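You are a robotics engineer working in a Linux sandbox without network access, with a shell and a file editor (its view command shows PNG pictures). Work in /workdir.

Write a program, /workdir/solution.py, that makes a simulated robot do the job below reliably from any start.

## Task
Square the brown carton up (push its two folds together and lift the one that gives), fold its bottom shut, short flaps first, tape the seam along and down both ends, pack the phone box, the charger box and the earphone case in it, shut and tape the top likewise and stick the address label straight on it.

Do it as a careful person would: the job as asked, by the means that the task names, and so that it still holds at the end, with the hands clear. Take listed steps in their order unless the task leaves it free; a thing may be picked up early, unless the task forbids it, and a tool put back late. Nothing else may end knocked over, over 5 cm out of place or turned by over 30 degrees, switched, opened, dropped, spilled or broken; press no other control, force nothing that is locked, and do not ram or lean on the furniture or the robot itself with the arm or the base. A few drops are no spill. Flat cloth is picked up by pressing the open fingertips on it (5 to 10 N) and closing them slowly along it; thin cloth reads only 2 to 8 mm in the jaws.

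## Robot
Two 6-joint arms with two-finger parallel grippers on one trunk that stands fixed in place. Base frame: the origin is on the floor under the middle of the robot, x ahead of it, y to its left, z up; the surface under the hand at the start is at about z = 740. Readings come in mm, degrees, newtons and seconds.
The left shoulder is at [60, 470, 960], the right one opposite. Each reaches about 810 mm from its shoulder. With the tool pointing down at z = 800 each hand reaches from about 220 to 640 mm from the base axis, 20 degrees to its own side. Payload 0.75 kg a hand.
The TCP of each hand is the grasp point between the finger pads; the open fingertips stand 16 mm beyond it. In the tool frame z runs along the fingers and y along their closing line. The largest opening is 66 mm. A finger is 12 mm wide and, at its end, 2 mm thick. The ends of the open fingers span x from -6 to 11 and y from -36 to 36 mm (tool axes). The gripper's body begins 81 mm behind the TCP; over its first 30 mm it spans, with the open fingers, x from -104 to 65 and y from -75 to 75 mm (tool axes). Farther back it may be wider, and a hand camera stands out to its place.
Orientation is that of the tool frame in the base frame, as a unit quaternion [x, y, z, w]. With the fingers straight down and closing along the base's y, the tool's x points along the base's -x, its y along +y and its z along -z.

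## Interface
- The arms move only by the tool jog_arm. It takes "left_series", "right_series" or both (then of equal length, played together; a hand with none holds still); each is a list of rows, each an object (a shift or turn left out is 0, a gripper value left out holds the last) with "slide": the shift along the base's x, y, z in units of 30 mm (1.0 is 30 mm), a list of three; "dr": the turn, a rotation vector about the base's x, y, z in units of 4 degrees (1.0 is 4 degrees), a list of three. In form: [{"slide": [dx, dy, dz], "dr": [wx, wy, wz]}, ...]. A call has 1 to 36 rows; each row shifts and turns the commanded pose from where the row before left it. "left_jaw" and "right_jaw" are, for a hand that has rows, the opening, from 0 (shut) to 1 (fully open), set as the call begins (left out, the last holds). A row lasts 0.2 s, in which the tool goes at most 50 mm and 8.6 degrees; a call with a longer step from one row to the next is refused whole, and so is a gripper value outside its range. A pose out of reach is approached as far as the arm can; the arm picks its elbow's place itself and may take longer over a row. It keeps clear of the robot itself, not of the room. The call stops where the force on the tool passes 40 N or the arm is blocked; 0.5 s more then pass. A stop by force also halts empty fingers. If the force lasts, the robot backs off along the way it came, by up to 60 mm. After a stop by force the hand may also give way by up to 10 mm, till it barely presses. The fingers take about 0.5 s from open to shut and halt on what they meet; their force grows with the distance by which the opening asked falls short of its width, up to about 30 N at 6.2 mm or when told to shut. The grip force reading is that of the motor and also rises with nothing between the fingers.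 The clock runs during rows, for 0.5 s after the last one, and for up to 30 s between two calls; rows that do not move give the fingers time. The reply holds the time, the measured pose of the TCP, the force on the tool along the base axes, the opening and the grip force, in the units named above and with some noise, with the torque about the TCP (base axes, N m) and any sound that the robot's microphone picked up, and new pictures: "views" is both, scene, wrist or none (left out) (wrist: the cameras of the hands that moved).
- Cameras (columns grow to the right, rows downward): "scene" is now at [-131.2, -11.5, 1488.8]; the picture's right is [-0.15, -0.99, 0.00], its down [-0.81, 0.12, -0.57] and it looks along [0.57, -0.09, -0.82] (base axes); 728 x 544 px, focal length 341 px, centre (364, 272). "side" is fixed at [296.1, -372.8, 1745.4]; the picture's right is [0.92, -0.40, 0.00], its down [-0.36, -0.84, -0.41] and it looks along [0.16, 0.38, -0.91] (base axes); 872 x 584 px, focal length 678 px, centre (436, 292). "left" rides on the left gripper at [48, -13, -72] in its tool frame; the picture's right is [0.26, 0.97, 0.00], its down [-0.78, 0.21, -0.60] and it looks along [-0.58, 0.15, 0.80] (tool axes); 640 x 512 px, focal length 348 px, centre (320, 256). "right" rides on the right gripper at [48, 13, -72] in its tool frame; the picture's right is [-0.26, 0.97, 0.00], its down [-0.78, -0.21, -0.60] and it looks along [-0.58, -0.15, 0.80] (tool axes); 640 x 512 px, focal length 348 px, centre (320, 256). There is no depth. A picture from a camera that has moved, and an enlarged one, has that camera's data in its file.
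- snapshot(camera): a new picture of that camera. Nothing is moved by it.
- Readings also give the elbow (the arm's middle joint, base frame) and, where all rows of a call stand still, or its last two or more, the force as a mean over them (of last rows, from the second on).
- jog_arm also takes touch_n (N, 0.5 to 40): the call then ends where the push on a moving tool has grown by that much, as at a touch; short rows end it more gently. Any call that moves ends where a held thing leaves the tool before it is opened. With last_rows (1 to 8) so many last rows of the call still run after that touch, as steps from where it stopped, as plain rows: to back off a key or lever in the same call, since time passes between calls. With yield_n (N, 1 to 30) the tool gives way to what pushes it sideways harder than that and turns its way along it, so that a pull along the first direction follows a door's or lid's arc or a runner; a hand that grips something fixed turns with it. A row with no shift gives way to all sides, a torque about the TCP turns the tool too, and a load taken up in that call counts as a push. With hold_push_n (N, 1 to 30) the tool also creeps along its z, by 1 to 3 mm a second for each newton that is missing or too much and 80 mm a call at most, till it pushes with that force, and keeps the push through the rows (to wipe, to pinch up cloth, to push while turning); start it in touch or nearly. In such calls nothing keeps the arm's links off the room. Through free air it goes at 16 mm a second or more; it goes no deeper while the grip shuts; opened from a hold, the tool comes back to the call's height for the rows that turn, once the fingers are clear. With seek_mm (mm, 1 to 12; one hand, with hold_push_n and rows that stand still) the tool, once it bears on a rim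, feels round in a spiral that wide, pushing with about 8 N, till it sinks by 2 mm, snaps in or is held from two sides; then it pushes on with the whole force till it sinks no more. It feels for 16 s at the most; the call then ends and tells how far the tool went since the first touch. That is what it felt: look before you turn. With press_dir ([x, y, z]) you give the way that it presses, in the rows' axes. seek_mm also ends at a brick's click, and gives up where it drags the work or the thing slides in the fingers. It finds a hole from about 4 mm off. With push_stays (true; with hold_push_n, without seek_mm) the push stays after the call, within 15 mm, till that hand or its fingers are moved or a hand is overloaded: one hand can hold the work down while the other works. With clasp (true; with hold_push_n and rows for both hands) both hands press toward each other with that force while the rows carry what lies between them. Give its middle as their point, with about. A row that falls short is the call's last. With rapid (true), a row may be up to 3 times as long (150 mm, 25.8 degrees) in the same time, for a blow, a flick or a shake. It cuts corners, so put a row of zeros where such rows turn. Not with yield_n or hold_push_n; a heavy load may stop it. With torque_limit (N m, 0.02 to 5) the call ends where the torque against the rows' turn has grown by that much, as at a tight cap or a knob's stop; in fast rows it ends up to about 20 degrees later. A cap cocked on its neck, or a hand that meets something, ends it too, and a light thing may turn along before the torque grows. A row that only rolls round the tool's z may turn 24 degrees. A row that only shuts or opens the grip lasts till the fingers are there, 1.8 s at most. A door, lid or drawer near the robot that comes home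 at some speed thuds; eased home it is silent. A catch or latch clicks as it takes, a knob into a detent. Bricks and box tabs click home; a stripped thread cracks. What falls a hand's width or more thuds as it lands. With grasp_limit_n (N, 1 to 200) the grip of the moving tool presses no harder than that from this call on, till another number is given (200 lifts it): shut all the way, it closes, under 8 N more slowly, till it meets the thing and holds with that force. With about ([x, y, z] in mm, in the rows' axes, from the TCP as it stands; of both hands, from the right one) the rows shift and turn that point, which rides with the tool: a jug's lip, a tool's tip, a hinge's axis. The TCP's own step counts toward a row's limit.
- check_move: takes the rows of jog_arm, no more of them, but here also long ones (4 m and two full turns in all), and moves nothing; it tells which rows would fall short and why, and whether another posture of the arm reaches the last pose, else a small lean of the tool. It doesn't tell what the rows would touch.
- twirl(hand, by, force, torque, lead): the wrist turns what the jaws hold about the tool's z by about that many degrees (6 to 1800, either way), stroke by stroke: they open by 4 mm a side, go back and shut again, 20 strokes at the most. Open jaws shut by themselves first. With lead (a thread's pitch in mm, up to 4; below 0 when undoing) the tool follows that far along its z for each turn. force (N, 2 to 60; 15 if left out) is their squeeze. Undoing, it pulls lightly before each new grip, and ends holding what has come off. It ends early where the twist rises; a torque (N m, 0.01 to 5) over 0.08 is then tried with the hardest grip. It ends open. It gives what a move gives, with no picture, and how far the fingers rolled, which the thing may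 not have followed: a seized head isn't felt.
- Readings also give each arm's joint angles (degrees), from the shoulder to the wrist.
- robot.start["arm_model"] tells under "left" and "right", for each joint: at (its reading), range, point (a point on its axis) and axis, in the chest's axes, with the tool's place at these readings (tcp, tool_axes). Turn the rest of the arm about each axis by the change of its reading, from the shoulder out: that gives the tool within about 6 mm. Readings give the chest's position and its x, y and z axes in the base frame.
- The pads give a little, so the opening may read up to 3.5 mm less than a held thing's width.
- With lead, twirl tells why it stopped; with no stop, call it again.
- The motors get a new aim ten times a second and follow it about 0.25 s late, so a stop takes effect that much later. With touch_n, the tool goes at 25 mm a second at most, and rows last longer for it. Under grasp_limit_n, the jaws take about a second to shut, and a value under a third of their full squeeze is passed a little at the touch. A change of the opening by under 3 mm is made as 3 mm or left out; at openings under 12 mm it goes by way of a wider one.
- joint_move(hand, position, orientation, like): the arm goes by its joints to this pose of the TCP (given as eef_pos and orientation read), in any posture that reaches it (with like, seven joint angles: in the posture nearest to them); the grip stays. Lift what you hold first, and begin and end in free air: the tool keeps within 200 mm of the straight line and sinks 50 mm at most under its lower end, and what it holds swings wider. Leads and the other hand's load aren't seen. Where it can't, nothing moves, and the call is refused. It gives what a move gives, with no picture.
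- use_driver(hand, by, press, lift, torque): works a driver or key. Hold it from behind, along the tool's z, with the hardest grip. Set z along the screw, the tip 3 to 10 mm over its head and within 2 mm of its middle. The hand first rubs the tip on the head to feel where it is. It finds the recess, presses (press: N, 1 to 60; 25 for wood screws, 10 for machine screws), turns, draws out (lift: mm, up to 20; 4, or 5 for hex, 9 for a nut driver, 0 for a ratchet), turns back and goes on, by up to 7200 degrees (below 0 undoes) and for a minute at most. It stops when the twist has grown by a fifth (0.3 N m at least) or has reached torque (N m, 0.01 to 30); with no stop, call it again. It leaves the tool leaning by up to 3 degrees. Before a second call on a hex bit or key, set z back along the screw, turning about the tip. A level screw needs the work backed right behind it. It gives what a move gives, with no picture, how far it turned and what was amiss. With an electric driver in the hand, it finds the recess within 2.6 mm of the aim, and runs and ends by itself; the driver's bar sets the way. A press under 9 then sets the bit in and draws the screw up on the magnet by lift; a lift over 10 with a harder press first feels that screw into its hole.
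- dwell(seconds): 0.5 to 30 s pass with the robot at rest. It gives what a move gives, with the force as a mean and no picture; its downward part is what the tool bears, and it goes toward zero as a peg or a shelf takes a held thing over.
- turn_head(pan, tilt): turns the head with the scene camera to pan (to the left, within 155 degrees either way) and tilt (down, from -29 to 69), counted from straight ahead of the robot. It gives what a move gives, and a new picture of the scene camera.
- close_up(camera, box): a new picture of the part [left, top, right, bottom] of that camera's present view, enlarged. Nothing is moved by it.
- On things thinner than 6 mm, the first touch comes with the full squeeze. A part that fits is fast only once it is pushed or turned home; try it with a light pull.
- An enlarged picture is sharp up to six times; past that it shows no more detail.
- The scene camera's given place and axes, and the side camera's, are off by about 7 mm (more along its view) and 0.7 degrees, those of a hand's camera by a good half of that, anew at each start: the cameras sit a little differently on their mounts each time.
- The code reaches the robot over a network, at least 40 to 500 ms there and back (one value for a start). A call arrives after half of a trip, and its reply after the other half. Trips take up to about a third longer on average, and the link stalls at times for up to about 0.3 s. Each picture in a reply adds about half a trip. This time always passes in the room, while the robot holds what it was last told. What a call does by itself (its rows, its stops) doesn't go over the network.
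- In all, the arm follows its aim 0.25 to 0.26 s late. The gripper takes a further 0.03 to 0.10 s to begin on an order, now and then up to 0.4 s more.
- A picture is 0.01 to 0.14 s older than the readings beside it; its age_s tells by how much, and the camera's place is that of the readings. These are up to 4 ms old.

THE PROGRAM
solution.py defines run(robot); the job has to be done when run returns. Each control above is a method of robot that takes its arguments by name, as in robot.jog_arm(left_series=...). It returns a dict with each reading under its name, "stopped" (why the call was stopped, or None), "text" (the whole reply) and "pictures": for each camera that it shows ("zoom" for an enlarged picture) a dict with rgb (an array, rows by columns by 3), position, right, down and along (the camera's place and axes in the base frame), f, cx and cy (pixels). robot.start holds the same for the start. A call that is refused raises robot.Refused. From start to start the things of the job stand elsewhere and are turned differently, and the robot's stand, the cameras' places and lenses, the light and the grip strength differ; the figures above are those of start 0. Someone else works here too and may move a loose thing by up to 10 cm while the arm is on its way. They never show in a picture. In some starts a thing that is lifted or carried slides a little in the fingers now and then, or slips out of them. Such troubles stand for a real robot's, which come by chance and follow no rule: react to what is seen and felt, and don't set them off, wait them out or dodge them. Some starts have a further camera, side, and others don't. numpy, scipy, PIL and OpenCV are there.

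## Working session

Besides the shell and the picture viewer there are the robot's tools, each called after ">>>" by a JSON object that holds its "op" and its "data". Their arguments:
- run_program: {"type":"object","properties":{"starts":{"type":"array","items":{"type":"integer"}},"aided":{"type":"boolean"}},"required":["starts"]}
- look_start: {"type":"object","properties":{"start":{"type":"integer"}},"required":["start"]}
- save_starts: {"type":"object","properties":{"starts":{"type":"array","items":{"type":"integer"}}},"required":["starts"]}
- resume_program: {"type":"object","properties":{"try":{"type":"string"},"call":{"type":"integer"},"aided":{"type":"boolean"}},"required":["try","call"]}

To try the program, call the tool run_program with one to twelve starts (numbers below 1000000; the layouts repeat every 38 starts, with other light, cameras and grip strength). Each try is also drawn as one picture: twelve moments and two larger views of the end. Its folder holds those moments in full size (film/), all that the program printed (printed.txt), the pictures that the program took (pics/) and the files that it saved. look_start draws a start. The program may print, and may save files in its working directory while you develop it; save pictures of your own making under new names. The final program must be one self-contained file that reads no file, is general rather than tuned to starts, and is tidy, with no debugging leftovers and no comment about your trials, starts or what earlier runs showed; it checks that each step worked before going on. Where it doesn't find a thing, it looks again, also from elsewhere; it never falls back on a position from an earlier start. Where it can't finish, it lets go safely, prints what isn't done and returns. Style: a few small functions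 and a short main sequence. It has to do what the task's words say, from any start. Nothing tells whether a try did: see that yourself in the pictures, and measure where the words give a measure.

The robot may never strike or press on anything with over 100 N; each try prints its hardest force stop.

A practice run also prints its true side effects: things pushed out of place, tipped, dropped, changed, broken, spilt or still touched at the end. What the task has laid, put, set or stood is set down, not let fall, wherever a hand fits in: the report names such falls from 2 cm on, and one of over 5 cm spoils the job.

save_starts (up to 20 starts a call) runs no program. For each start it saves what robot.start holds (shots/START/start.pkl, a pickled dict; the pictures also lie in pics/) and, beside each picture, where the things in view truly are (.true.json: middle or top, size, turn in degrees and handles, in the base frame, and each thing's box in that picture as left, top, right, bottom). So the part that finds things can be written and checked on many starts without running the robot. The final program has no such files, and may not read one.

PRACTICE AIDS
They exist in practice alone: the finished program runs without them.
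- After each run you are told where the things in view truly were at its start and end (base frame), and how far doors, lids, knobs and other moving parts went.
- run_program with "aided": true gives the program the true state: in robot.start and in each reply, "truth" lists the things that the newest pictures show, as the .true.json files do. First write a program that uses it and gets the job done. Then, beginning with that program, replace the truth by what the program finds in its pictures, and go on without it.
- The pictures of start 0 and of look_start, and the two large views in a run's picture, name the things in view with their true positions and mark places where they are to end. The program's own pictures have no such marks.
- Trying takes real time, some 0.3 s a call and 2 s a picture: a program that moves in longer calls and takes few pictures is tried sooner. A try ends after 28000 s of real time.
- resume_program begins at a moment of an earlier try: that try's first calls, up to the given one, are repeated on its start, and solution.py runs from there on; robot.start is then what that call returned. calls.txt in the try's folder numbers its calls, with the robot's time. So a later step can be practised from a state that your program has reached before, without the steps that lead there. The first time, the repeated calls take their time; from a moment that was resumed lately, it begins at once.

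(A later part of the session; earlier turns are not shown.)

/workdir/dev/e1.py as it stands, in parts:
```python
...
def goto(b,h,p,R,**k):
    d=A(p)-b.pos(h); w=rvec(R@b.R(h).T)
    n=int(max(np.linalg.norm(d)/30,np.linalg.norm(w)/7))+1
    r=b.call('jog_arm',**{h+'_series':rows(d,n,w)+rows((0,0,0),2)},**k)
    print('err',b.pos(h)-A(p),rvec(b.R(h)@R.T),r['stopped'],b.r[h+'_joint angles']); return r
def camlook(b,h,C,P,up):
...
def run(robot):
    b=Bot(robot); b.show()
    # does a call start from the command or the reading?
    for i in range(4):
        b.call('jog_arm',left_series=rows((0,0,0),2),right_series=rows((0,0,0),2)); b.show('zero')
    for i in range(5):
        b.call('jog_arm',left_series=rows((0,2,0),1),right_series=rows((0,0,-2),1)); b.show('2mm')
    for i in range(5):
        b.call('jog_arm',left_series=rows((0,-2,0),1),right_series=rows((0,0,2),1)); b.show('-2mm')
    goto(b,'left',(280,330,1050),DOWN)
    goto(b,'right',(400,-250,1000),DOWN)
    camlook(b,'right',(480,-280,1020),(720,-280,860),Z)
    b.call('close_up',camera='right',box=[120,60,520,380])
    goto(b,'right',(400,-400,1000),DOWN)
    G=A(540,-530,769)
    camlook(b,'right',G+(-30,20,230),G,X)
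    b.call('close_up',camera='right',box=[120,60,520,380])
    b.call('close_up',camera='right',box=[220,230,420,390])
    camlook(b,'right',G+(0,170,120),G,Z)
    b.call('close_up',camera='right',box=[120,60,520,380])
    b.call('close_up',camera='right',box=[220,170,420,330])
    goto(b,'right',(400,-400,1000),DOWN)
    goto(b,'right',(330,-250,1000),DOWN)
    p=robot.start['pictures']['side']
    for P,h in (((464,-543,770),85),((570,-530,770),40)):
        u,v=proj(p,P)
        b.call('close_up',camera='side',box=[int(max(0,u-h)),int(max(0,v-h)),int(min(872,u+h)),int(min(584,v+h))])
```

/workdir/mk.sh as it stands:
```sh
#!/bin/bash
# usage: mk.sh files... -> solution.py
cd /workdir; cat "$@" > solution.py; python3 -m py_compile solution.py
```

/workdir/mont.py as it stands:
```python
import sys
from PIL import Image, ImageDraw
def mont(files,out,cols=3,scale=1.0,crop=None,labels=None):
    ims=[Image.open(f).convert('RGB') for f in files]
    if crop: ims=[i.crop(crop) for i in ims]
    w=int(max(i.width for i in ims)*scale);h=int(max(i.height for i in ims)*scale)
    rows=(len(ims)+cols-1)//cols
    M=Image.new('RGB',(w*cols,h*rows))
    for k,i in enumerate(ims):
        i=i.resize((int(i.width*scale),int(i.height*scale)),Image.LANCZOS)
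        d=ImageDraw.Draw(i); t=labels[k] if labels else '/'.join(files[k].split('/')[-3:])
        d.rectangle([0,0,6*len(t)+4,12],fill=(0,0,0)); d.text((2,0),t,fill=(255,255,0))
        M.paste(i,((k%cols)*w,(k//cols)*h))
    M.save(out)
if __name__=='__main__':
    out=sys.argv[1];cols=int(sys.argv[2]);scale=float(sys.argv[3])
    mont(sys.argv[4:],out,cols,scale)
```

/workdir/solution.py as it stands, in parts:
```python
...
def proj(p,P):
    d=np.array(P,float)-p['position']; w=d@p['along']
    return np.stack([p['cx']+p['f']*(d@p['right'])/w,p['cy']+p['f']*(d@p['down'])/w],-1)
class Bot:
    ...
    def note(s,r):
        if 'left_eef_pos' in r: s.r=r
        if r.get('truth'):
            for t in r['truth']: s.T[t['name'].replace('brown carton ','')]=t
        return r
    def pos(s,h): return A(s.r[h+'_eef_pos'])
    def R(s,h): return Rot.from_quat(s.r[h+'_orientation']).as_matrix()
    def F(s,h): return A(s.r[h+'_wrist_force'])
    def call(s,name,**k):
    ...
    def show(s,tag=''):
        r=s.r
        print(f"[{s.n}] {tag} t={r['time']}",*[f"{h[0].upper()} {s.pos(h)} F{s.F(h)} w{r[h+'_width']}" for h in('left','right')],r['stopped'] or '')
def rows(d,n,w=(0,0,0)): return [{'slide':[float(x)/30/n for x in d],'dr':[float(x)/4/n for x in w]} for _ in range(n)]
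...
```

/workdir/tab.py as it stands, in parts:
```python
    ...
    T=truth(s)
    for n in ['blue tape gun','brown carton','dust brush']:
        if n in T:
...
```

```bash
cd /workdir; d=$(ls -d runs/* | tail -1); cat $d/printed.txt; ls $d/pics/*png
```

```text
[0]  t=0.0 L [ 329.7  126.  1008.3] F[-0.5  0.7  0. ] w66.1 R [ 458.2 -274.1  974.6] F[-0.2  0.1  0.1] w66.1 
[1] zero t=1.2 L [ 329.7  126.  1008.4] F[-1.9  1.5 -1.7] w66.1 R [ 458.6 -273.9  974.1] F[5.1 2.2 2.2] w66.1 
[2] zero t=2.5 L [ 329.7  126.  1008.4] F[-0.9  1.1 -1. ] w66.1 R [ 458.6 -273.8  974.1] F[4.9 2.3 2.5] w66.1 
[3] zero t=3.8 L [ 329.7  126.  1008.5] F[-0.3  1.7 -0.9] w66.1 R [ 458.5 -273.9  974. ] F[5.  2.9 1.4] w66.1 
[4] zero t=5.1 L [ 329.7  125.9 1008.5] F[-1.   1.2 -0.2] w66.1 R [ 458.4 -273.9  974. ] F[3.7 1.7 1. ] w66.1 
[5] 2mm t=6.2 L [ 329.5  126.2 1008.1] F[ 4.5 -5.5  2.4] w66.1 R [ 458.7 -274.   973.3] F[5.1 1.8 2. ] w66.1 
[6] 2mm t=7.4 L [ 329.5  128.3 1005.6] F[ 5.  -7.6  1.9] w66.1 R [ 458.7 -273.8  971.7] F[4.6 2.  3.6] w66.1 
[7] 2mm t=8.6 L [ 330.6  130.2 1003.9] F[ 6.9 -8.6  2.1] w66.1 R [ 458.7 -273.5  970.7] F[2.6 1.2 1.6] w66.1 
[8] 2mm t=9.7 L [ 330.   132.5 1002.8] F[  7.7 -10.7   2.2] w66.1 R [ 458.5 -273.6  970.6] F[-0.9 -0.3  1.5] w66.1 
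[9] 2mm t=10.8 L [ 329.9  133.5 1002.4] F[ 7.7 -9.2  0.9] w66.1 R [ 458.6 -273.5  969.5] F[2.  0.5 3.4] w66.1 
[10] -2mm t=11.9 L [ 330.4  134.  1002.5] F[ 4.4 -5.7  0.7] w66.1 R [ 457.7 -273.9  968.4] F[-2.2 -2.  -1.5] w66.1 
[11] -2mm t=13.0 L [ 330.3  133.8 1002.9] F[-1.7  2.4 -2.7] w66.1 R [ 457.  -274.2  968.4] F[-5.6 -2.7 -1.1] w66.1 
[12] -2mm t=14.2 L [ 330.   131.5 1005.5] F[-3.6  4.9 -2.7] w66.1 R [ 456.6 -274.8  969.3] F[-6.8 -3.3 -3.1] w66.1 
[13] -2mm t=15.3 L [ 329.9  129.9 1006.6] F[-4.7  7.  -4.3] w66.1 R [ 456.6 -274.7  970.6] F[-6.2 -4.  -3.1] w66.1 
[14] -2mm t=16.5 L [ 330.3  127.8 1008.9] F[-6.2  8.3 -3.8] w66.1 R [ 456.2 -274.9  971.5] F[-3.3 -1.8 -4.4] w66.1 
err [-0.8 -5.   1.9] [-0.2  0.1  0.1] None [33.3, -18.2, 0.0, 110.4, 0.3, 87.8, 33.4]
err [ 2.7  3.1 -1.4] [-0.2  0.1  0. ] None [33.1, 10.5, 0.0, 88.3, -0.2, 81.5, 33.1]
err [-4.  -3.2  4.8] [ 0.5 -0.1 -0.2] None [19.7, 18.3, 0.0, 85.1, 4.4, 53.4, 16.1]
err [ 6.5  2.4 -2. ] [ 0.3 -0.3  0.2] None [11.6, 0.0, 0.0, 102.0, 0.3, 77.7, 11.3]
err [-3.7  0.6  4.2] [-0.1 -0.4 -0.3] None [-7.2, 44.3, 0.0, 53.4, 3.3, 110.1, -2.7]
err [-0.1 -2.5  2.3] [-0.7  0.4  0.1] None [13.3, 31.0, 0.0, 92.1, -26.9, 54.1, 116.5]
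err [ 1.4  3.3 -8. ] [ 0.1  1.6 -0.3] None [11.8, 0.6, 0.0, 102.5, 0.5, 78.6, 11.9]
err [-2.3 -4.5  4.2] [-0.2 -0.5  0.3] None [39.1, -2.1, 0.0, 103.2, -0.5, 78.6, 38.8]
runs/005_start25/pics/000_left.png
runs/005_start25/pics/000_right.png
runs/005_start25/pics/000_scene.png
runs/005_start25/pics/000_side.png
runs/005_start25/pics/022_zoom.png
runs/005_start25/pics/026_zoom.png
runs/005_start25/pics/027_zoom.png
runs/005_start25/pics/030_zoom.png
runs/005_start25/pics/031_zoom.png
runs/005_start25/pics/035_zoom.png
runs/005_start25/pics/036_zoom.png
```

```bash
cd /workdir; d=runs/005_start25; python3 mont.py tmp/a.png 3 1 $d/pics/02[67]_zoom.png $d/pics/03[0156]_zoom.png
```

```text
(no output)
```

View /workdir/tmp/a.png

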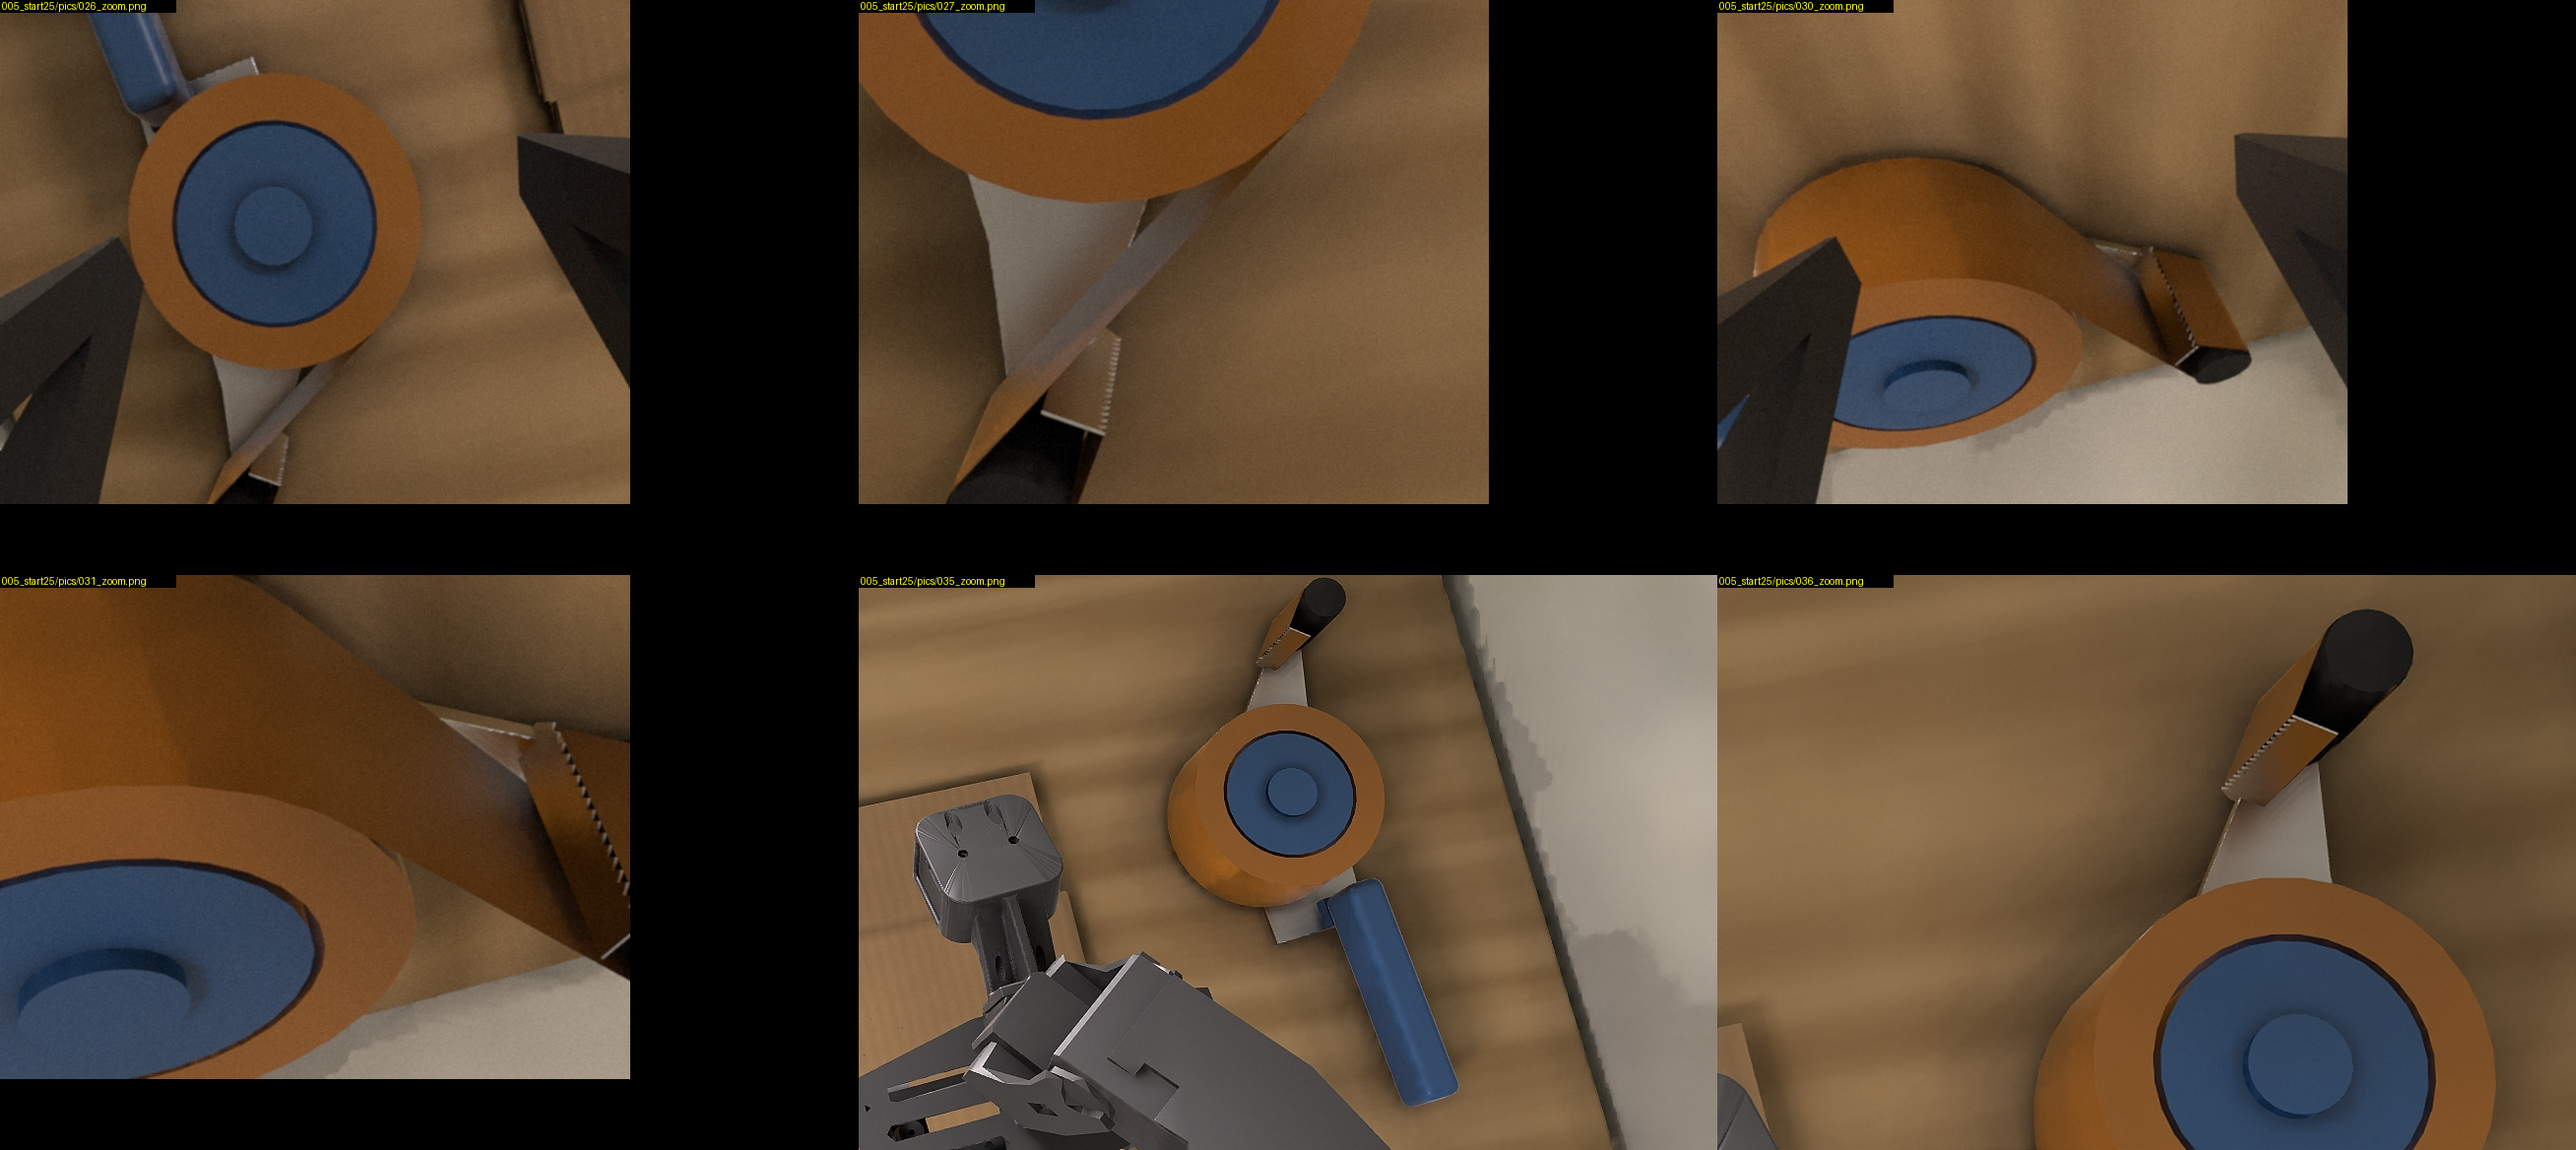

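View /workdir/runs/005_start25/pics/022_zoom.png

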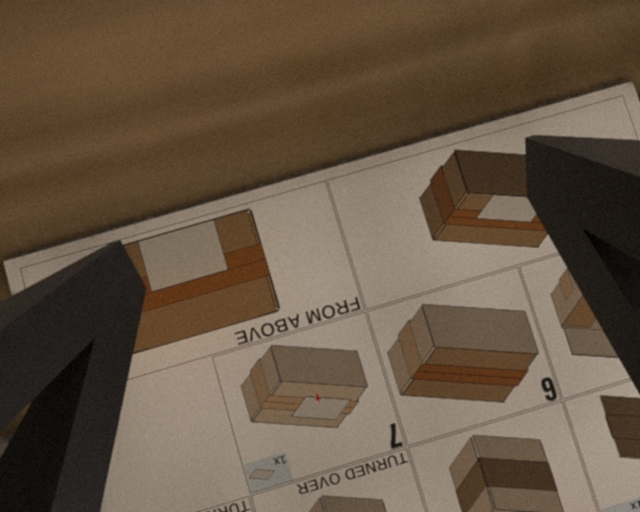

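```bash
cd /workdir; cat > dev/lib.py <<'E'
import numpy as np, json, math, time
import cv2
from scipy.spatial.transform import Rotation as Rot
np.set_printoptions(precision=1,suppress=True,linewidth=200)
A=lambda *x: np.array(x if len(x)>1 else x[0],float)
def unit(v): v=np.array(v,float); return v/np.linalg.norm(v)
def rot(axis,deg): return Rot.from_rotvec(unit(axis)*np.radians(deg)).as_matrix()
def frame(z,y=None,x=None):
    z=unit(z)
    if y is not None:
        y=A(y); y=unit(y-z*(y@z)); x=np.cross(y,z)
    else:
        x=A(x); x=unit(x-z*(x@z)); y=np.cross(z,x)
    return np.c_[x,y,z]
DOWN=frame((0,0,-1),(0,1,0))
X,Y,Z=np.eye(3)
sind=lambda a: math.sin(math.radians(a)); cosd=lambda a: math.cos(math.radians(a))
def rvec(R): return np.degrees(Rot.from_matrix(R).as_rotvec())
def proj(p,P):
    d=np.array(P,float)-p['position']; w=d@p['along']
    return np.stack([p['cx']+p['f']*(d@p['right'])/w,p['cy']+p['f']*(d@p['down'])/w],-1)
def back(p,uv,z):
    uv=np.array(uv,float)
    d=p['along']+((uv[...,:1]-p['cx'])*p['right']+(uv[...,1:]-p['cy'])*p['down'])/p['f']
    return p['position']+d*((z-p['position'][2])/d[...,2:])
SIDE={'left':1,'right':-1}
LIM=np.array([[-175,175],[-104,70],[2,178],[-175,175],[-105,126],[-175,175]],float)
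def ik(h,p,R):
    """list of joint solutions (deg) and reach margin"""
    s=SIDE[h]; M=np.diag([1,-s,1.]); p=M@A(p); R=M@R@M
    w=p-200*R[:,2]-A(60,-470,960)
    q1=math.atan2(w[1],w[0]); r=math.hypot(w[0],w[1]); d=math.hypot(r,w[2])
    a,c=305.9,300.
    if d>=a+c-0.5 or d<60: return [],a+c-d
    up=math.atan2(w[2],r)+math.acos((a*a+d*d-c*c)/(2*a*d))
    fo=math.atan2(w[2]-a*math.sin(up),r-a*math.cos(up))
    q2=90-math.degrees(up)-11.31; q3=90-math.degrees(fo)-q2
    F=rot(Z,math.degrees(q1))@rot(Y,-math.degrees(fo))
    T=F.T@R@np.array([[0,0,-1.],[0,1,0],[1,0,0]]).T.T if False else F.T@np.c_[R[:,2],R[:,1],R[:,0]*1]@np.diag([1,1,-1.])
    out=[]
    q5=math.degrees(math.acos(np.clip(T[0,0],-1,1)))
    q4=math.degrees(math.atan2(T[1,0],-T[2,0])); q6=math.degrees(math.atan2(T[0,1],T[0,2]))
    wrap=lambda x:(x+180)%360-180
    for q in ((q4,q5,q6),(wrap(q4+180),-q5,wrap(q6+180))):
        out.append(A(math.degrees(q1),q2,q3,*q))
    return out,a+c-d
def margin(q): return min((q-LIM[:,0]).min(),(LIM[:,1]-q).min())
def lerp(a,b,t):
    return a[0]+(b[0]-a[0])*t, Rot.from_rotvec(np.radians(rvec(b[1]@a[1].T))*t).as_matrix()@a[1]
class Bot:
    def __init__(s,robot):
        s.robot=robot; s.r=robot.start; s.T={}; s.n=0; s.note(robot.start); s.cmd={}
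        for h in SIDE: s.sync(h)
    def sync(s,h): s.cmd[h]=(s.pos(h),s.R(h))
    def note(s,r):
        if 'left_eef_pos' in r: s.r=r
        if r.get('truth'):
            for t in r['truth']: s.T[t['name'].replace('brown carton ','')]=t
        return r
    def pos(s,h): return A(s.r[h+'_eef_pos'])
    def R(s,h): return Rot.from_quat(s.r[h+'_orientation']).as_matrix()
    def F(s,h): return A(s.r[h+'_wrist_force'])
    def q(s,h): return np.delete(A(s.r[h+'_joint angles']),2)
    def call(s,name,**k):
        s.n+=1
        return s.note(getattr(s.robot,name)(**k))
    def show(s,tag='',hands=('left','right')):
        r=s.r
        print(f"[{s.n}] {tag}",*[f"{h[0].upper()} {s.pos(h)} e{s.pos(h)-s.cmd[h][0]} F{s.F(h)} w{r[h+'_width']}" for h in hands],r['stopped'] or '')
    def move(s,left=None,right=None,v=30,w=7,lj=None,rj=None,rest=0,**k):
        """left/right: a pose (p,R) or list of poses, equal counts; None in a pose keeps it"""
        paths={h:([P] if isinstance(P,tuple) else list(P)) for h,P in(('left',left),('right',right)) if P is not None}
        cur={h:s.cmd[h] for h in paths}; seq={h:[] for h in paths}
        for i in range(len(next(iter(paths.values())))):
            nxt={h:(cur[h][0] if paths[h][i][0] is None else A(paths[h][i][0]),cur[h][1] if paths[h][i][1] is None else paths[h][i][1]) for h in paths}
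            n=max(1,*[math.ceil(max(np.linalg.norm(nxt[h][0]-cur[h][0])/v,np.linalg.norm(rvec(nxt[h][1]@cur[h][1].T))/w)-1e-6) for h in paths])
            for h in paths: seq[h]+=[lerp(cur[h],nxt[h],(j+1)/n) for j in range(n)]
            cur=nxt
        for h in paths:
            seq[h]+=[cur[h]]*rest
            for P in seq[h]:
                qs,m=ik(h,*P)
                if not qs or max(margin(q) for q in qs)<0: print('UNREACH',h,P[0],round(m)); break
        N=len(next(iter(seq.values())))
        for i in range(0,N,36):
            a=dict(k)
            for h in paths:
                rows=[]
                for P in seq[h][i:i+36]:
                    rows.append({'slide':((P[0]-s.cmd[h][0])/30).tolist(),'dr':(rvec(P[1]@s.cmd[h][1].T)/4).tolist()}); s.cmd[h]=P
                a[h+'_series']=rows
                j=lj if h=='left' else rj
                if j is not None: a[h+'_jaw']=j
            r=s.call('jog_arm',**a)
            if r['stopped'] or any(x in k for x in('hold_push_n','yield_n')):
                for h in paths: s.sync(h)
                if r['stopped']: print('STOP',s.n,r['stopped']); break
        return r
    def go(s,h,p=None,R=None,jaw=None,**k):
        if jaw is not None: k[h[0]+'j']=jaw
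        return s.move(**{h:p if isinstance(p,list) else (p,R)},**k)
    def by(s,h,d,**k): return s.go(h,s.cmd[h][0]+A(d),**k)
    def zoom(s,P,h,cam='scene'):
        p=s.robot.start['pictures']['side'] if cam=='side' else s.scene
        u,v=proj(p,P); h=h*p['f']/((A(P)-p['position'])@p['along']); H,W=p['rgb'].shape[:2]
        return s.call('close_up',camera=cam,box=[int(max(0,u-h)),int(max(0,v-h*.7)),int(min(W,u+h)),int(min(H,v+h*.7))])['pictures']['zoom']
    def head(s,pan=-10,tilt=50):
        s.scene=s.call('turn_head',pan=pan,tilt=tilt)['pictures']['scene']
    def carton(s,tag=''):
        T=s.T; c=T.get('brown carton',{})
        print(f'[{s.n}]',tag,'ctn',c.get('centre'),c.get('yaw'),c.get('tilt'),'in',T.get('inside',{}).get('top'),' '.join(f"{''.join(w[0] if w!='back' else 'k' for w in k.split())}={t['now']:.0f}" for k,t in sorted(T.items()) if 'now' in t))
def tipto(tip,R): return (A(tip)-16*R[:,2],R)
E
python3 - <<'E'
exec(open('/workdir/dev/lib.py').read())
import pickle
d=pickle.load(open('/workdir/shots/0/start.pkl','rb'))
for h in SIDE:
    print(ik(h,d[h+'_eef_pos'],Rot.from_quat(d[h+'_orientation']).as_matrix()),d[h+'_joint angles'])
# test from e1
G=A(540,-530,769);C=G+(0,170,120);al=unit((-0.58,-0.15,0.80)); R=frame(G-C,x=Z)@frame(al,x=(-1,0,0)).T
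print(ik('right',C-R@A(48,13,-72),R),[13.3, 31.0, 0.0, 92.1, -26.9, 54.1, 116.5])
p=json.load(open('/workdir/runs/005_start25/pics/035_zoom.json')); p={k:(A(v) if isinstance(v,list) else v) for k,v in p.items()}
s=2616/2576
for n,(u,v),z in (('roller',(1324,597),794),('hub',(1293,791),798),('rollcentre',(1290,793),794),('roll edge',(1384,800),794),('blade tip',(1290,628),794),('blade root',(1310,636),794),('handle front',(1358,884),783),('handle end',(1430,1098),783),('h l',(1366,1000),783),('h r',(1420,985),783)):
    P=back(p,(u*s-872,v*s-584),z); print(n,P,rot(Z,-5)@(P-A(464,-543,769)))
E
```

```text
([array([50.5,  9. , 79. , -0. , 92.7, 50.3]), array([  50.5,    9. ,   79. ,  180. ,  -92.7, -129.7])], 102.74898142127074) [50.6, 9.1, 0.0, 78.9, 0.0, 92.8, 50.3]
([array([51.2, 12. , 78. , -0. , 90.8, 51. ]), array([  51.2,   12. ,   78. ,  180. ,  -90.8, -129. ])], 99.7091217474727) [51.2, 12.1, 0.0, 77.8, 0.0, 90.9, 50.9]
([array([ 13.4,  30.9,  92.5, -26.6,  53.3, 117. ]), array([ 13.4,  30.9,  92.5, 153.4, -53.3, -63. ])], 145.78504583189107) [13.3, 31.0, 0.0, 92.1, -26.9, 54.1, 116.5]
roller [ 610.7 -593.8  794. ] [141.7 -63.4  25. ]
hub [ 499.6 -542.7  798. ] [35.5 -2.8 29. ]
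rollcentre [ 499.7 -542.6  794. ] [35.6 -2.7 25. ]
roll edge [ 484.6 -594.4  794. ] [ 16. -53.  25.]
blade tip [ 596.3 -569.3  794. ] [129.5 -37.7  25. ]
blade root [ 589.2 -579.4  794. ] [121.6 -47.2  25. ]
handle front [ 441.6 -571.8  783. ] [-24.8 -26.8  14. ]
handle end [ 312.7 -577.8  783. ] [-153.8  -21.4   14. ]
h l [ 374.8 -557.7  783. ] [-90.2  -6.9  14. ]
h r [ 376.9 -590.3  783. ] [-90.9 -39.6  14. ]
```

```bash
cd /workdir; cat > dev/e2.py <<'E'
def run(robot):
    b=Bot(robot)
    RL=frame((0,-1,-1.1),x=(0,1,-1))
    RR=frame((0,0.5,-1),x=(0,-1,0))
    b.move(left=tipto((430,-15,860),RL),right=tipto((430,-425,860),RR),lj=0.8,rj=0.8)
    b.head(-10,50)
    b.move(left=tipto((430,-18,770),RL),right=tipto((430,-422,770),RR),rest=2); b.show()
    for h in ('left','right'):
        b.by(h,(0,0,-40),v=3,touch_n=4); b.show('touch',[h])
    b.zoom((430,-200,780),300); b.carton()
    b.zoom((430,-30,750),60,'side');b.zoom((430,-410,750),60,'side')
    b.move(left=(b.cmd['left'][0]+(0,0,3),None),right=(b.cmd['right'][0]+(0,0,3),None),rest=1); b.show()
    b.move(left=(b.cmd['left'][0]+(0,-14,0),None),right=(b.cmd['right'][0]+(0,14,0),None),v=4,rest=1); b.show()
    b.zoom((430,-200,780),300); b.carton()
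    p0=b.cmd['right'][0]+(0,6,0)
    for a in (8,15,30,45,60,75,90):
        b.go('right',p0+(0,150*(1-cosd(a)),150*(sind(a)-sind(2))),v=8); b.show(str(a))
        b.zoom((430,-200,780),300); b.carton()
E
./mk.sh dev/lib.py dev/e2.py
```

```text
(no output)
```

>>> {"op": "run_program", "data": {"starts": [25], "aided": true}}

```text
start 25: the program ran to its end; ended at 33 s after 25 calls; force stops 0; side effects: none; picture: runs/006_start25/film.png
truly, at the start (base frame, mm): brown carton middle [430.0, -145.0, 742.0], turned -90.0 degrees; phone box middle [320.0, 80.0, 757.0], turned -88.0 degrees; brown carton inside top [388.0, -145.0, 818.0], turned -90.0 degrees; charger box middle [396.0, 152.0, 757.0], turned 4.0 degrees; earphone case middle [604.0, -40.0, 752.0], turned -114.0 degrees; address label middle [585.0, 80.0, 815.0], turned -90.0 degrees; brown carton back wall middle [430.0, -295.0, 751.0], turned to 178.0 degrees (shut 90.0, open 0.0); brown carton back top flap middle [516.0, -295.0, 751.0], turned to 0.0 degrees (shut 90.0, open 0.0); brown carton back bottom flap middle [344.0, -295.0, 751.0], turned to 0.0 degrees (shut 90.0, open 0.0); brown carton front top flap middle [516.0, -145.0, 742.0], turned to 0.0 degrees (shut 90.0, open 0.0); brown carton left wall middle [430.0, -110.0, 748.0], turned to 2.0 degrees (shut 90.0, open 0.0); brown carton left top flap middle [512.0, -110.0, 748.0], turned to 0.0 degrees (shut 90.0, open 0.0); brown carton front bottom flap middle [344.0, -145.0, 742.0], turned to 0.0 degrees (shut 90.0, open 0.0); brown carton left bottom flap middle [348.0, -110.0, 748.0], turned to 0.0 degrees (shut 90.0, open 0.0); blue tape gun middle [464.0, -543.0, 769.0], turned 5.0 degrees;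 yellow test lead middle [325.0, 336.0, 743.0]
truly, at the end (base frame, mm): brown carton middle [430.0, -145.0, 742.0], turned -90.0 degrees; phone box middle [320.0, 80.0, 757.0], turned -88.0 degrees; brown carton inside top [388.0, -145.0, 818.0], turned -90.0 degrees; charger box middle [396.0, 152.0, 757.0], turned 4.0 degrees; earphone case middle [604.0, -40.0, 752.0], turned -114.0 degrees; address label middle [585.0, 80.0, 815.0], turned -90.0 degrees; brown carton left wall middle [430.0, -110.0, 748.0], turned to 2.0 degrees (shut 90.0, open 0.0); brown carton left bottom flap middle [348.0, -110.0, 748.0], turned to 0.0 degrees (shut 90.0, open 0.0); brown carton left top flap middle [512.0, -110.0, 748.0], turned to 0.0 degrees (shut 90.0, open 0.0); brown carton front bottom flap middle [344.0, -145.0, 742.0], turned to 0.0 degrees (shut 90.0, open 0.0); brown carton front top flap middle [516.0, -145.0, 742.0], turned to 0.0 degrees (shut 90.0, open 0.0); brown carton back wall middle [430.0, -295.0, 751.0], turned to 178.0 degrees (shut 90.0, open 0.0); brown carton back top flap middle [516.0, -295.0, 751.0], turned to 0.0 degrees (shut 90.0, open 0.0); brown carton back bottom flap middle [344.0, -295.0, 751.0], turned to 0.0 degrees (shut 90.0, open 0.0); label feeder middle [611.0, 80.0, 777.0], turned -90.0 degrees; brown carton right bottom flap middle [348.0, -330.0, 744.0], turned to -0.0 degrees (shut 90.0, open 0.0)
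truly, parts that move: brown carton back wall turns from 90 (shut) to 0 (open) degrees: 178 at the start, 178 to 178 on the way, 178 at the end; brown carton back top flap turns from 90 (shut) to 0 (open) degrees: 0 at the start, 0 to 0 on the way, 0 at the end; brown carton back bottom flap turns from 90 (shut) to 0 (open) degrees: 0 at the start, 0 to 0 on the way, 0 at the end; brown carton front top flap turns from 90 (shut) to 0 (open) degrees: 0 at the start, 0 to 0 on the way, 0 at the end; brown carton left wall turns from 90 (shut) to 0 (open) degrees: 2 at the start, 2 to 2 on the way, 2 at the end; brown carton left top flap turns from 90 (shut) to 0 (open) degrees: 0 at the start, 0 to 0 on the way, 0 at the end; brown carton front bottom flap turns from 90 (shut) to 0 (open) degrees: 0 at the start, 0 to 0 on the way, 0 at the end; brown carton left bottom flap turns from 90 (shut) to 0 (open) degrees: 0 at the start, 0 to 0 on the way, 0 at the end
2.4] w52.8 stopped in row 4 (right hand): the force on the tool changed by as much as was asked; the commanded pose now lies on the row's line, as far along as the tool got
[6]  ctn [430.0, -145.0, 742.0] -90.0 0 in [388.0, -145.0, 818.0] kbf=0 ktf=0 kw=178 fbf=0 ftf=0 lbf=0 ltf=0 lw=2 rbf=-0
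[9]  L [426.2  -3.1 778.7] e[-0.3 -0.2 -2.6] F[-0.6  0.  -1.7] w52.8 R [ 429.2 -427.8  787.1] e[-0.5  0.  -2.2] F[ 3.1 -1.  -5.7] w52.8 
[10]  L [428.1 -14.5 784.7] e[1.6 2.4 3.4] F[-7.6  7.7  3.9] w52.8 R [ 429.  -414.9  787.8] e[-0.7 -1.1 -1.5] F[ 7.  -1.2 -5.9] w52.8 
[11]  ctn [430.0, -145.0, 742.0] -90.0 0 in [388.0, -145.0, 818.0] kbf=0 ktf=0 kw=178 fbf=0 ftf=0 lbf=0 ltf=0 lw=2 rbf=-0
[12] 8 L [428.2 -14.8 784.8] e[1.7 2.1 3.5] F[-7.4  5.9  3.3] w52.8 R [ 430.1 -406.8  801.3] e[ 0.4 -0.5 -3.6] F[ 6.2 -0.8 -6.2] w52.8 
[13]  ctn [430.0, -145.0, 742.0] -90.0 0 in [388.0, -145.0, 818.0] kbf=0 ktf=0 kw=178 fbf=0 ftf=0 lbf=0 ltf=0 lw=2 rbf=-0
[14] 15 L [428.2 -14.9 784.7] e[1.7 2.  3.4] F[-6.3  5.1  2.4] w52.8 R [ 427.9 -403.8  819.6] e[-1.8 -1.1 -3.3] F[ 3.1 -0.5 -5.2] w52.8 
[15]  ctn [430.0, -145.0, 742.0] -90.0 0 in [388.0, -145.0, 818.0] kbf=0 ktf=0 kw=178 fbf=0 ftf=0 lbf=0 ltf=0 lw=2 rbf=-0
[16] 30 L [428.2 -15.2 784.6] e[1.7 1.7 3.3] F[-4.8  4.2  2.6] w52.8 R [ 427.2 -389.1  853.8] e[-2.5 -1.4 -5.3] F[ 0.2 -0.6 -7.3] w52.8 
[17]  ctn [430.0, -145.0, 742.0] -90.0 0 in [388.0, -145.0, 818.0] kbf=0 ktf=0 kw=178 fbf=0 ftf=0 lbf=0 ltf=0 lw=2 rbf=-0
[18] 45 L [428.2 -15.4 784.5] e[1.7 1.5 3.2] F[-4.8  4.4  1.9] w52.8 R [ 428.5 -365.4  885.6] e[-1.2 -1.5 -4.5] F[ 1.3  0.4 -7.1] w52.8 
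[19]  ctn [430.0, -145.0, 742.0] -90.0 0 in [388.0, -145.0, 818.0] kbf=0 ktf=0 kw=178 fbf=0 ftf=0 lbf=0 ltf=0 lw=2 rbf=-0
[20] 60 L [428.1 -15.5 784.4] e[1.6 1.4 3.1] F[-4.2  3.4  2. ] w52.8 R [ 430.1 -334.3  907.5] e[ 0.4 -1.5 -6.5] F[ 0.7  0.3 -6.3] w52.8 
[21]  ctn [430.0, -145.0, 742.0] -90.0 0 in [388.0, -145.0, 818.0] kbf=0 ktf=0 kw=178 fbf=0 ftf=0 lbf=0 ltf=0 lw=2 rbf=-0
[22] 75 L [428.1 -15.5 784.2] e[1.6 1.4 2.9] F[-3.8  3.1  2.8] w52.8 R [ 429.2 -298.7  922.6] e[-0.5 -2.1 -6.4] F[ 2.   1.1 -5.8] w52.8 
[23]  ctn [430.0, -145.0, 742.0] -90.0 0 in [388.0, -145.0, 818.0] kbf=0 ktf=0 kw=178 fbf=0 ftf=0 lbf=0 ltf=0 lw=2 rbf=-0
[24] 90 L [428.1 -15.6 784.1] e[1.6 1.3 2.8] F[-3.3  3.3  2.5] w52.8 R [ 429.6 -259.7  934.3] e[-0.1 -1.9  0.2] F[-7.3 -2.5  0.4] w52.8 
[25]  ctn [430.0, -145.0, 742.0] -90.0 0 in [388.0, -145.0, 818.0] kbf=0 ktf=0 kw=178 fbf=0 ftf=0 lbf=0 ltf=0 lw=2 rbf=-0
```

```bash
cd /workdir; cat > camerr.py <<'E'
exec(open('/workdir/dev/lib.py').read())
import itertools,pickle
from scipy.optimize import least_squares
def loadcam(f):
    p=json.load(open(f)); return {k:(A(v) if isinstance(v,list) else v) for k,v in p.items()}
def fit(p,things,W,H):
    obs=[]
    for t in things:
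        if 'box' in t and 'size' in t and 'centre' in t and t['tilt']==0 and t['name'] in('phone box','charger box','earphone case','address label','label feeder','blue tape gun','brown carton'):
            C=np.array([A(t['centre'])+rot(Z,t['yaw'])@(A(t['size'])*A(s)/2) for s in itertools.product((-1,1),repeat=3)])
            obs.append((C,A(t['box'])))
    def res(x):
        R=Rot.from_rotvec(np.radians(x[3:])).as_matrix()
        q=dict(p,position=p['position']+x[:3],right=R@p['right'],down=R@p['down'],along=R@p['along'])
        r=[]
        for C,b in obs:
            u=proj(q,C); e=np.r_[u.min(0),u.max(0)]-b
            ok=(b>0.5)&(b<A(W,H,W,H)-1.5); r+=list(e[ok])
        return np.r_[r,x[:3]/30]
    s=least_squares(res,np.zeros(6),loss='soft_l1')
    return s.x,len(s.fun)-3,np.abs(s.fun).mean(),np.abs(res(np.zeros(6))).mean()
if __name__=='__main__':
  for s in range(12):
    for c,W,H in(('left',640,512),('right',640,512),('scene',728,544)):
        p=loadcam(f'shots/{s}/pics/000_{c}.json'); T=json.load(open(f'shots/{s}/pics/000_{c}.true.json'))['things']
        x,n,e,e0=fit(p,T,W,H)
        if n>=10: print(s,c,x,n,round(e,2),round(e0,1))
E
python3 camerr.py
```

```text
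0 left [-8.8  1.9  3.4 -5.6 -4.5 -2.5] 19 1.92 24.9
0 scene [-38.5  24.   -3.3  -2.   -2.7  -0.7] 20 1.35 2.6
1 left [-11.8 126.5  -6.3 -19.   -0.9  -2.1] 22 10.74 18.5
1 right [-34.9 145.7  70.2 -25.1  -7.2   3.2] 13 11.98 28.0
1 scene [-55.6  27.4  -3.1  -2.1  -2.9  -0.1] 20 2.15 2.7
2 left [ 28.3 129.4 -15.  -18.4   4.6  -3.4] 19 4.52 10.3
2 scene [ -6.  -15.4  20.1   0.3   0.2   0.5] 16 0.74 1.7
3 left [ -8.  199.4 -75.5 -39.5   0.7  -5.4] 19 18.07 39.8
3 scene [ 4.2  1.2 -1.9 -1.2 -0.8  1.2] 16 1.29 2.9
4 left [ 60.7 149.6 -12.3 -28.   10.7   1. ] 22 15.36 25.3
4 right [208.  128.7 233.3 -19.9  26.4   0.8] 11 17.64 23.2
4 scene [11.9 -7.2 12.1 -0.2  1.3 -0.1] 20 0.39 2.4
5 left [ 15.2 123.7  13.5 -16.3   2.6  -5.7] 23 11.38 15.2
5 right [ 5.2 39.9 34.5 -7.7 -0.   3.4] 13 16.55 20.8
5 scene [21.6 11.7 15.5 -0.6  0.9 -0.2] 20 1.32 2.8
6 left [ -0.6 -10.7   6.6  -0.    1.2   1.8] 18 2.53 7.2
6 right [-81.9 -50.4  75.8  -5.  -11.   15.3] 11 24.33 34.1
6 scene [-0.3 -3.4 17.5 -0.4  1.7  0.5] 20 0.71 3.6
7 left [ 77.8 265.9 -57.9 -37.1   9.6  -7.8] 18 13.28 25.9
7 scene [ -0.3 -10.7  11.7   0.2   1.4   0.5] 16 0.56 3.0
8 left [ 17.4 107.5  19.2 -15.1   4.6  -7. ] 24 12.49 17.6
8 right [-798.3   19.5    0.2  -13.8  -40.1  -14.3] 11 23.63 34.2
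8 scene [ 3.7 -0.2 22.7 -0.8  0.4  1.4] 20 0.85 2.0
9 left [ 19.4 101.6  12.1 -18.7   2.8  -3.5] 20 9.45 19.3
9 right [-13.8 157.1  27.7 -23.2  -3.3  -4.9] 12 6.44 15.4
9 scene [ 0.9  1.5  6.7 -0.4  0.3 -0.1] 16 0.79 1.1
10 left [119.  218.8  72.7 -27.6  20.9  -6.8] 23 13.53 20.1
10 right [ 43.4 -45.8 108.    1.    8.9   4.9] 14 21.28 40.8
10 scene [ 4.   1.2 10.8 -0.1 -0.1  0.6] 20 1.13 2.8
11 left [ -4.9  74.3  12.1 -15.5   2.    1.1] 24 17.89 26.6
11 scene [-9.7 -4.6  5.9 -0.5  0.2  0.4] 20 0.93 2.0
```

```bash
cd /workdir; cat > dev/e2.py <<'E'
def run(robot):
    b=Bot(robot)
    RL=frame((0,-1,-1.1),x=(0,1,-1))
    RR=frame((0,0.5,-1),x=(0,-1,0))
    b.move(left=tipto((430,-15,860),RL),right=tipto((430,-425,860),RR),lj=0.8,rj=0.8)
    b.head(-10,50)
    b.move(left=tipto((430,-15,760),RL),right=tipto((430,-425,760),RR),rest=2); b.show()
    for z in range(755,724,-5):
        b.move(left=tipto((430,-15,z),RL),right=tipto((430,-425,z),RR),rest=2); b.show(str(z))
    b.zoom((430,-200,780),300); b.carton()
    b.zoom((430,-30,750),60);b.zoom((430,-410,750),60)
E
./mk.sh dev/lib.py dev/e2.py
```

```text
(no output)
```

>>> {"op": "run_program", "data": {"starts": [25], "aided": true}}

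```text
start 25: the program ran to its end; ended at 20 s after 13 calls; force stops 2, the hardest at 43 N; side effects: none; picture: runs/007_start25/film.png
truly, at the start (base frame, mm): brown carton middle [430.0, -145.0, 742.0], turned -90.0 degrees; phone box middle [320.0, 80.0, 757.0], turned -88.0 degrees; brown carton inside top [388.0, -145.0, 818.0], turned -90.0 degrees; charger box middle [396.0, 152.0, 757.0], turned 4.0 degrees; earphone case middle [604.0, -40.0, 752.0], turned -114.0 degrees; address label middle [585.0, 80.0, 815.0], turned -90.0 degrees; brown carton back wall middle [430.0, -295.0, 751.0], turned to 178.0 degrees (shut 90.0, open 0.0); brown carton back top flap middle [516.0, -295.0, 751.0], turned to 0.0 degrees (shut 90.0, open 0.0); brown carton back bottom flap middle [344.0, -295.0, 751.0], turned to 0.0 degrees (shut 90.0, open 0.0); brown carton front top flap middle [516.0, -145.0, 742.0], turned to 0.0 degrees (shut 90.0, open 0.0); brown carton left wall middle [430.0, -110.0, 748.0], turned to 2.0 degrees (shut 90.0, open 0.0); brown carton left top flap middle [512.0, -110.0, 748.0], turned to 0.0 degrees (shut 90.0, open 0.0); brown carton front bottom flap middle [344.0, -145.0, 742.0], turned to 0.0 degrees (shut 90.0, open 0.0); brown carton left bottom flap middle [348.0, -110.0, 748.0], turned to 0.0 degrees (shut 90.0, open 0.0); blue tape gun middle [464.0, -543.0, 769.0], turned 5.0 degrees; yellow test lead middle [325.0, 336.0, 743.0]
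truly, at the end (base frame, mm): brown carton middle [430.0, -145.0, 742.0], turned -90.0 degrees; phone box middle [320.0, 80.0, 757.0], turned -88.0 degrees; brown carton inside top [388.0, -145.0, 818.0], turned -90.0 degrees; charger box middle [396.0, 152.0, 757.0], turned 4.0 degrees; earphone case middle [604.0, -40.0, 752.0], turned -114.0 degrees; address label middle [585.0, 80.0, 815.0], turned -90.0 degrees; brown carton right wall middle [430.0, -330.0, 744.0], turned to 2.0 degrees (shut 90.0, open 0.0); brown carton left wall middle [430.0, -110.0, 748.0], turned to 2.0 degrees (shut 90.0, open 0.0); blue tape gun middle [464.0, -543.0, 769.0], turned 5.0 degrees; brown carton right top flap middle [512.0, -330.0, 744.0], turned to -0.0 degrees (shut 90.0, open 0.0); brown carton left top flap middle [512.0, -110.0, 748.0], turned to 0.0 degrees (shut 90.0, open 0.0); brown carton back wall middle [430.0, -295.0, 751.0], turned to 178.0 degrees (shut 90.0, open 0.0); brown carton left bottom flap middle [348.0, -110.0, 748.0], turned to 0.0 degrees (shut 90.0, open 0.0); brown carton back top flap middle [516.0, -295.0, 751.0], turned to 0.0 degrees (shut 90.0, open 0.0); brown carton back bottom flap middle [344.0, -295.0, 751.0], turned to 0.0 degrees (shut 90.0, open 0.0); brown carton front top flap middle [516.0, -145.0, 742.0], turned to 0.0 degrees (shut 90.0, open 0.0)
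truly, parts that move: brown carton back wall turns from 90 (shut) to 0 (open) degrees: 178 at the start, 178 to 178 on the way, 178 at the end; brown carton back top flap turns from 90 (shut) to 0 (open) degrees: 0 at the start, 0 to 0 on the way, 0 at the end; brown carton back bottom flap turns from 90 (shut) to 0 (open) degrees: 0 at the start, 0 to 0 on the way, 0 at the end; brown carton front top flap turns from 90 (shut) to 0 (open) degrees: 0 at the start, 0 to 0 on the way, 0 at the end; brown carton left wall turns from 90 (shut) to 0 (open) degrees: 2 at the start, 2 to 2 on the way, 2 at the end; brown carton left top flap turns from 90 (shut) to 0 (open) degrees: 0 at the start, 0 to 0 on the way, 0 at the end; brown carton front bottom flap turns from 90 (shut) to 0 (open) degrees: 0 at the start, 0 to 0 on the way, 0 at the end; brown carton left bottom flap turns from 90 (shut) to 0 (open) degrees: 0 at the start, 0 to 0 on the way, 0 at the end
[3]  L [427.9  -1.4 773.7] e[-2.1  2.8  1.9] F[ 2.1 -0.2  3.4] w52.8 R [ 429.4 -429.8  779.7] e[-0.6  2.4  5.4] F[-0.9 -0.3  3.3] w52.8 
[4] 755 L [426.5  -0.4 767. ] e[-3.5  3.8  0.2] F[-2.4  3.   4. ] w52.8 R [ 429.2 -429.7  774.7] e[-0.8  2.5  5.4] F[-0.9 -0.6  3.5] w52.8 
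[5] 750 L [426.1   0.  761.9] e[-3.9  4.2  0.1] F[-5.5  6.2  5.5] w52.8 R [ 427.8 -430.1  769.1] e[-2.2  2.1  4.8] F[-3.3  0.7  4.2] w52.8 
[6] 745 L [426.8  -0.1 761.6] e[-3.2  4.1  4.8] F[-9.7 11.  12.1] w52.1 R [ 427.9 -430.5  764.4] e[-2.1  1.7  5.1] F[-3.4 -0.1  3.9] w52.8 
[7] 740 L [428.8  -1.3 761.4] e[-1.2  2.9  9.6] F[-14.3  17.2  18.4] w51.4 R [ 428.3 -430.4  760. ] e[-1.7  1.8  5.7] F[-1.7 -0.2  3.8] w52.8 
[8] 735 L [430.1  -1.8 761.4] e[ 0.1  2.4 14.6] F[-16.6  20.4  24.8] w50.8 R [ 428.  -430.5  756.5] e[-2.   1.7  7.2] F[-3.1 -1.   7.8] w52.5 
STOP 9 stopped in row 2 (left hand): the force on the tool passed its limit at 40 N (the readings are from after the stop); the commanded pose is now the measured one
[9] 730 L [430.2  -1.9 761.8] e[0. 0. 0.] F[0.  0.8 2.9] w52.5 R [ 428.5 -430.6  756.8] e[0. 0. 0.] F[-0.4 -1.   4.1] w52.8 stopped in row 2 (left hand): the force on the tool passed its limit at 40 N (the readings are from after the stop); the commanded pose is now the measured one
STOP 10 stopped in row 3 (left hand): the force on the tool passed its limit at 43 N (the readings are from after the stop); the commanded pose is now the measured one
[10] 725 L [435.2  -3.4 761.5] e[0. 0. 0.] F[-0.4  0.   1. ] w49.3 R [ 430.2 -431.2  756.8] e[0. 0. 0.] F[-1.3 -1.3  5.8] w54.2 stopped in row 3 (left hand): the force on the tool passed its limit at 43 N (the readings are from after the stop); the commanded pose is now the measured one
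[11]  ctn [430.0, -145.0, 742.0] -90.0 0 in [388.0, -145.0, 818.0] kbf=0 ktf=0 kw=178 fbf=0 ftf=0 lbf=0 ltf=0 lw=2 rbf=-0
```

```bash
cd /workdir; cat > z.sh <<'E'
#!/bin/bash
# z.sh cols scale [glob] [run]: montage of the last run's pictures
cd /workdir; d=${4:-$(ls -d runs/* | tail -1)}
python3 mont.py tmp/a.png $1 $2 $(eval ls $d/pics/${3:-*zoom}.png)
E
chmod +x z.sh; ./z.sh 3 0.7
```

```text
(no output)
```

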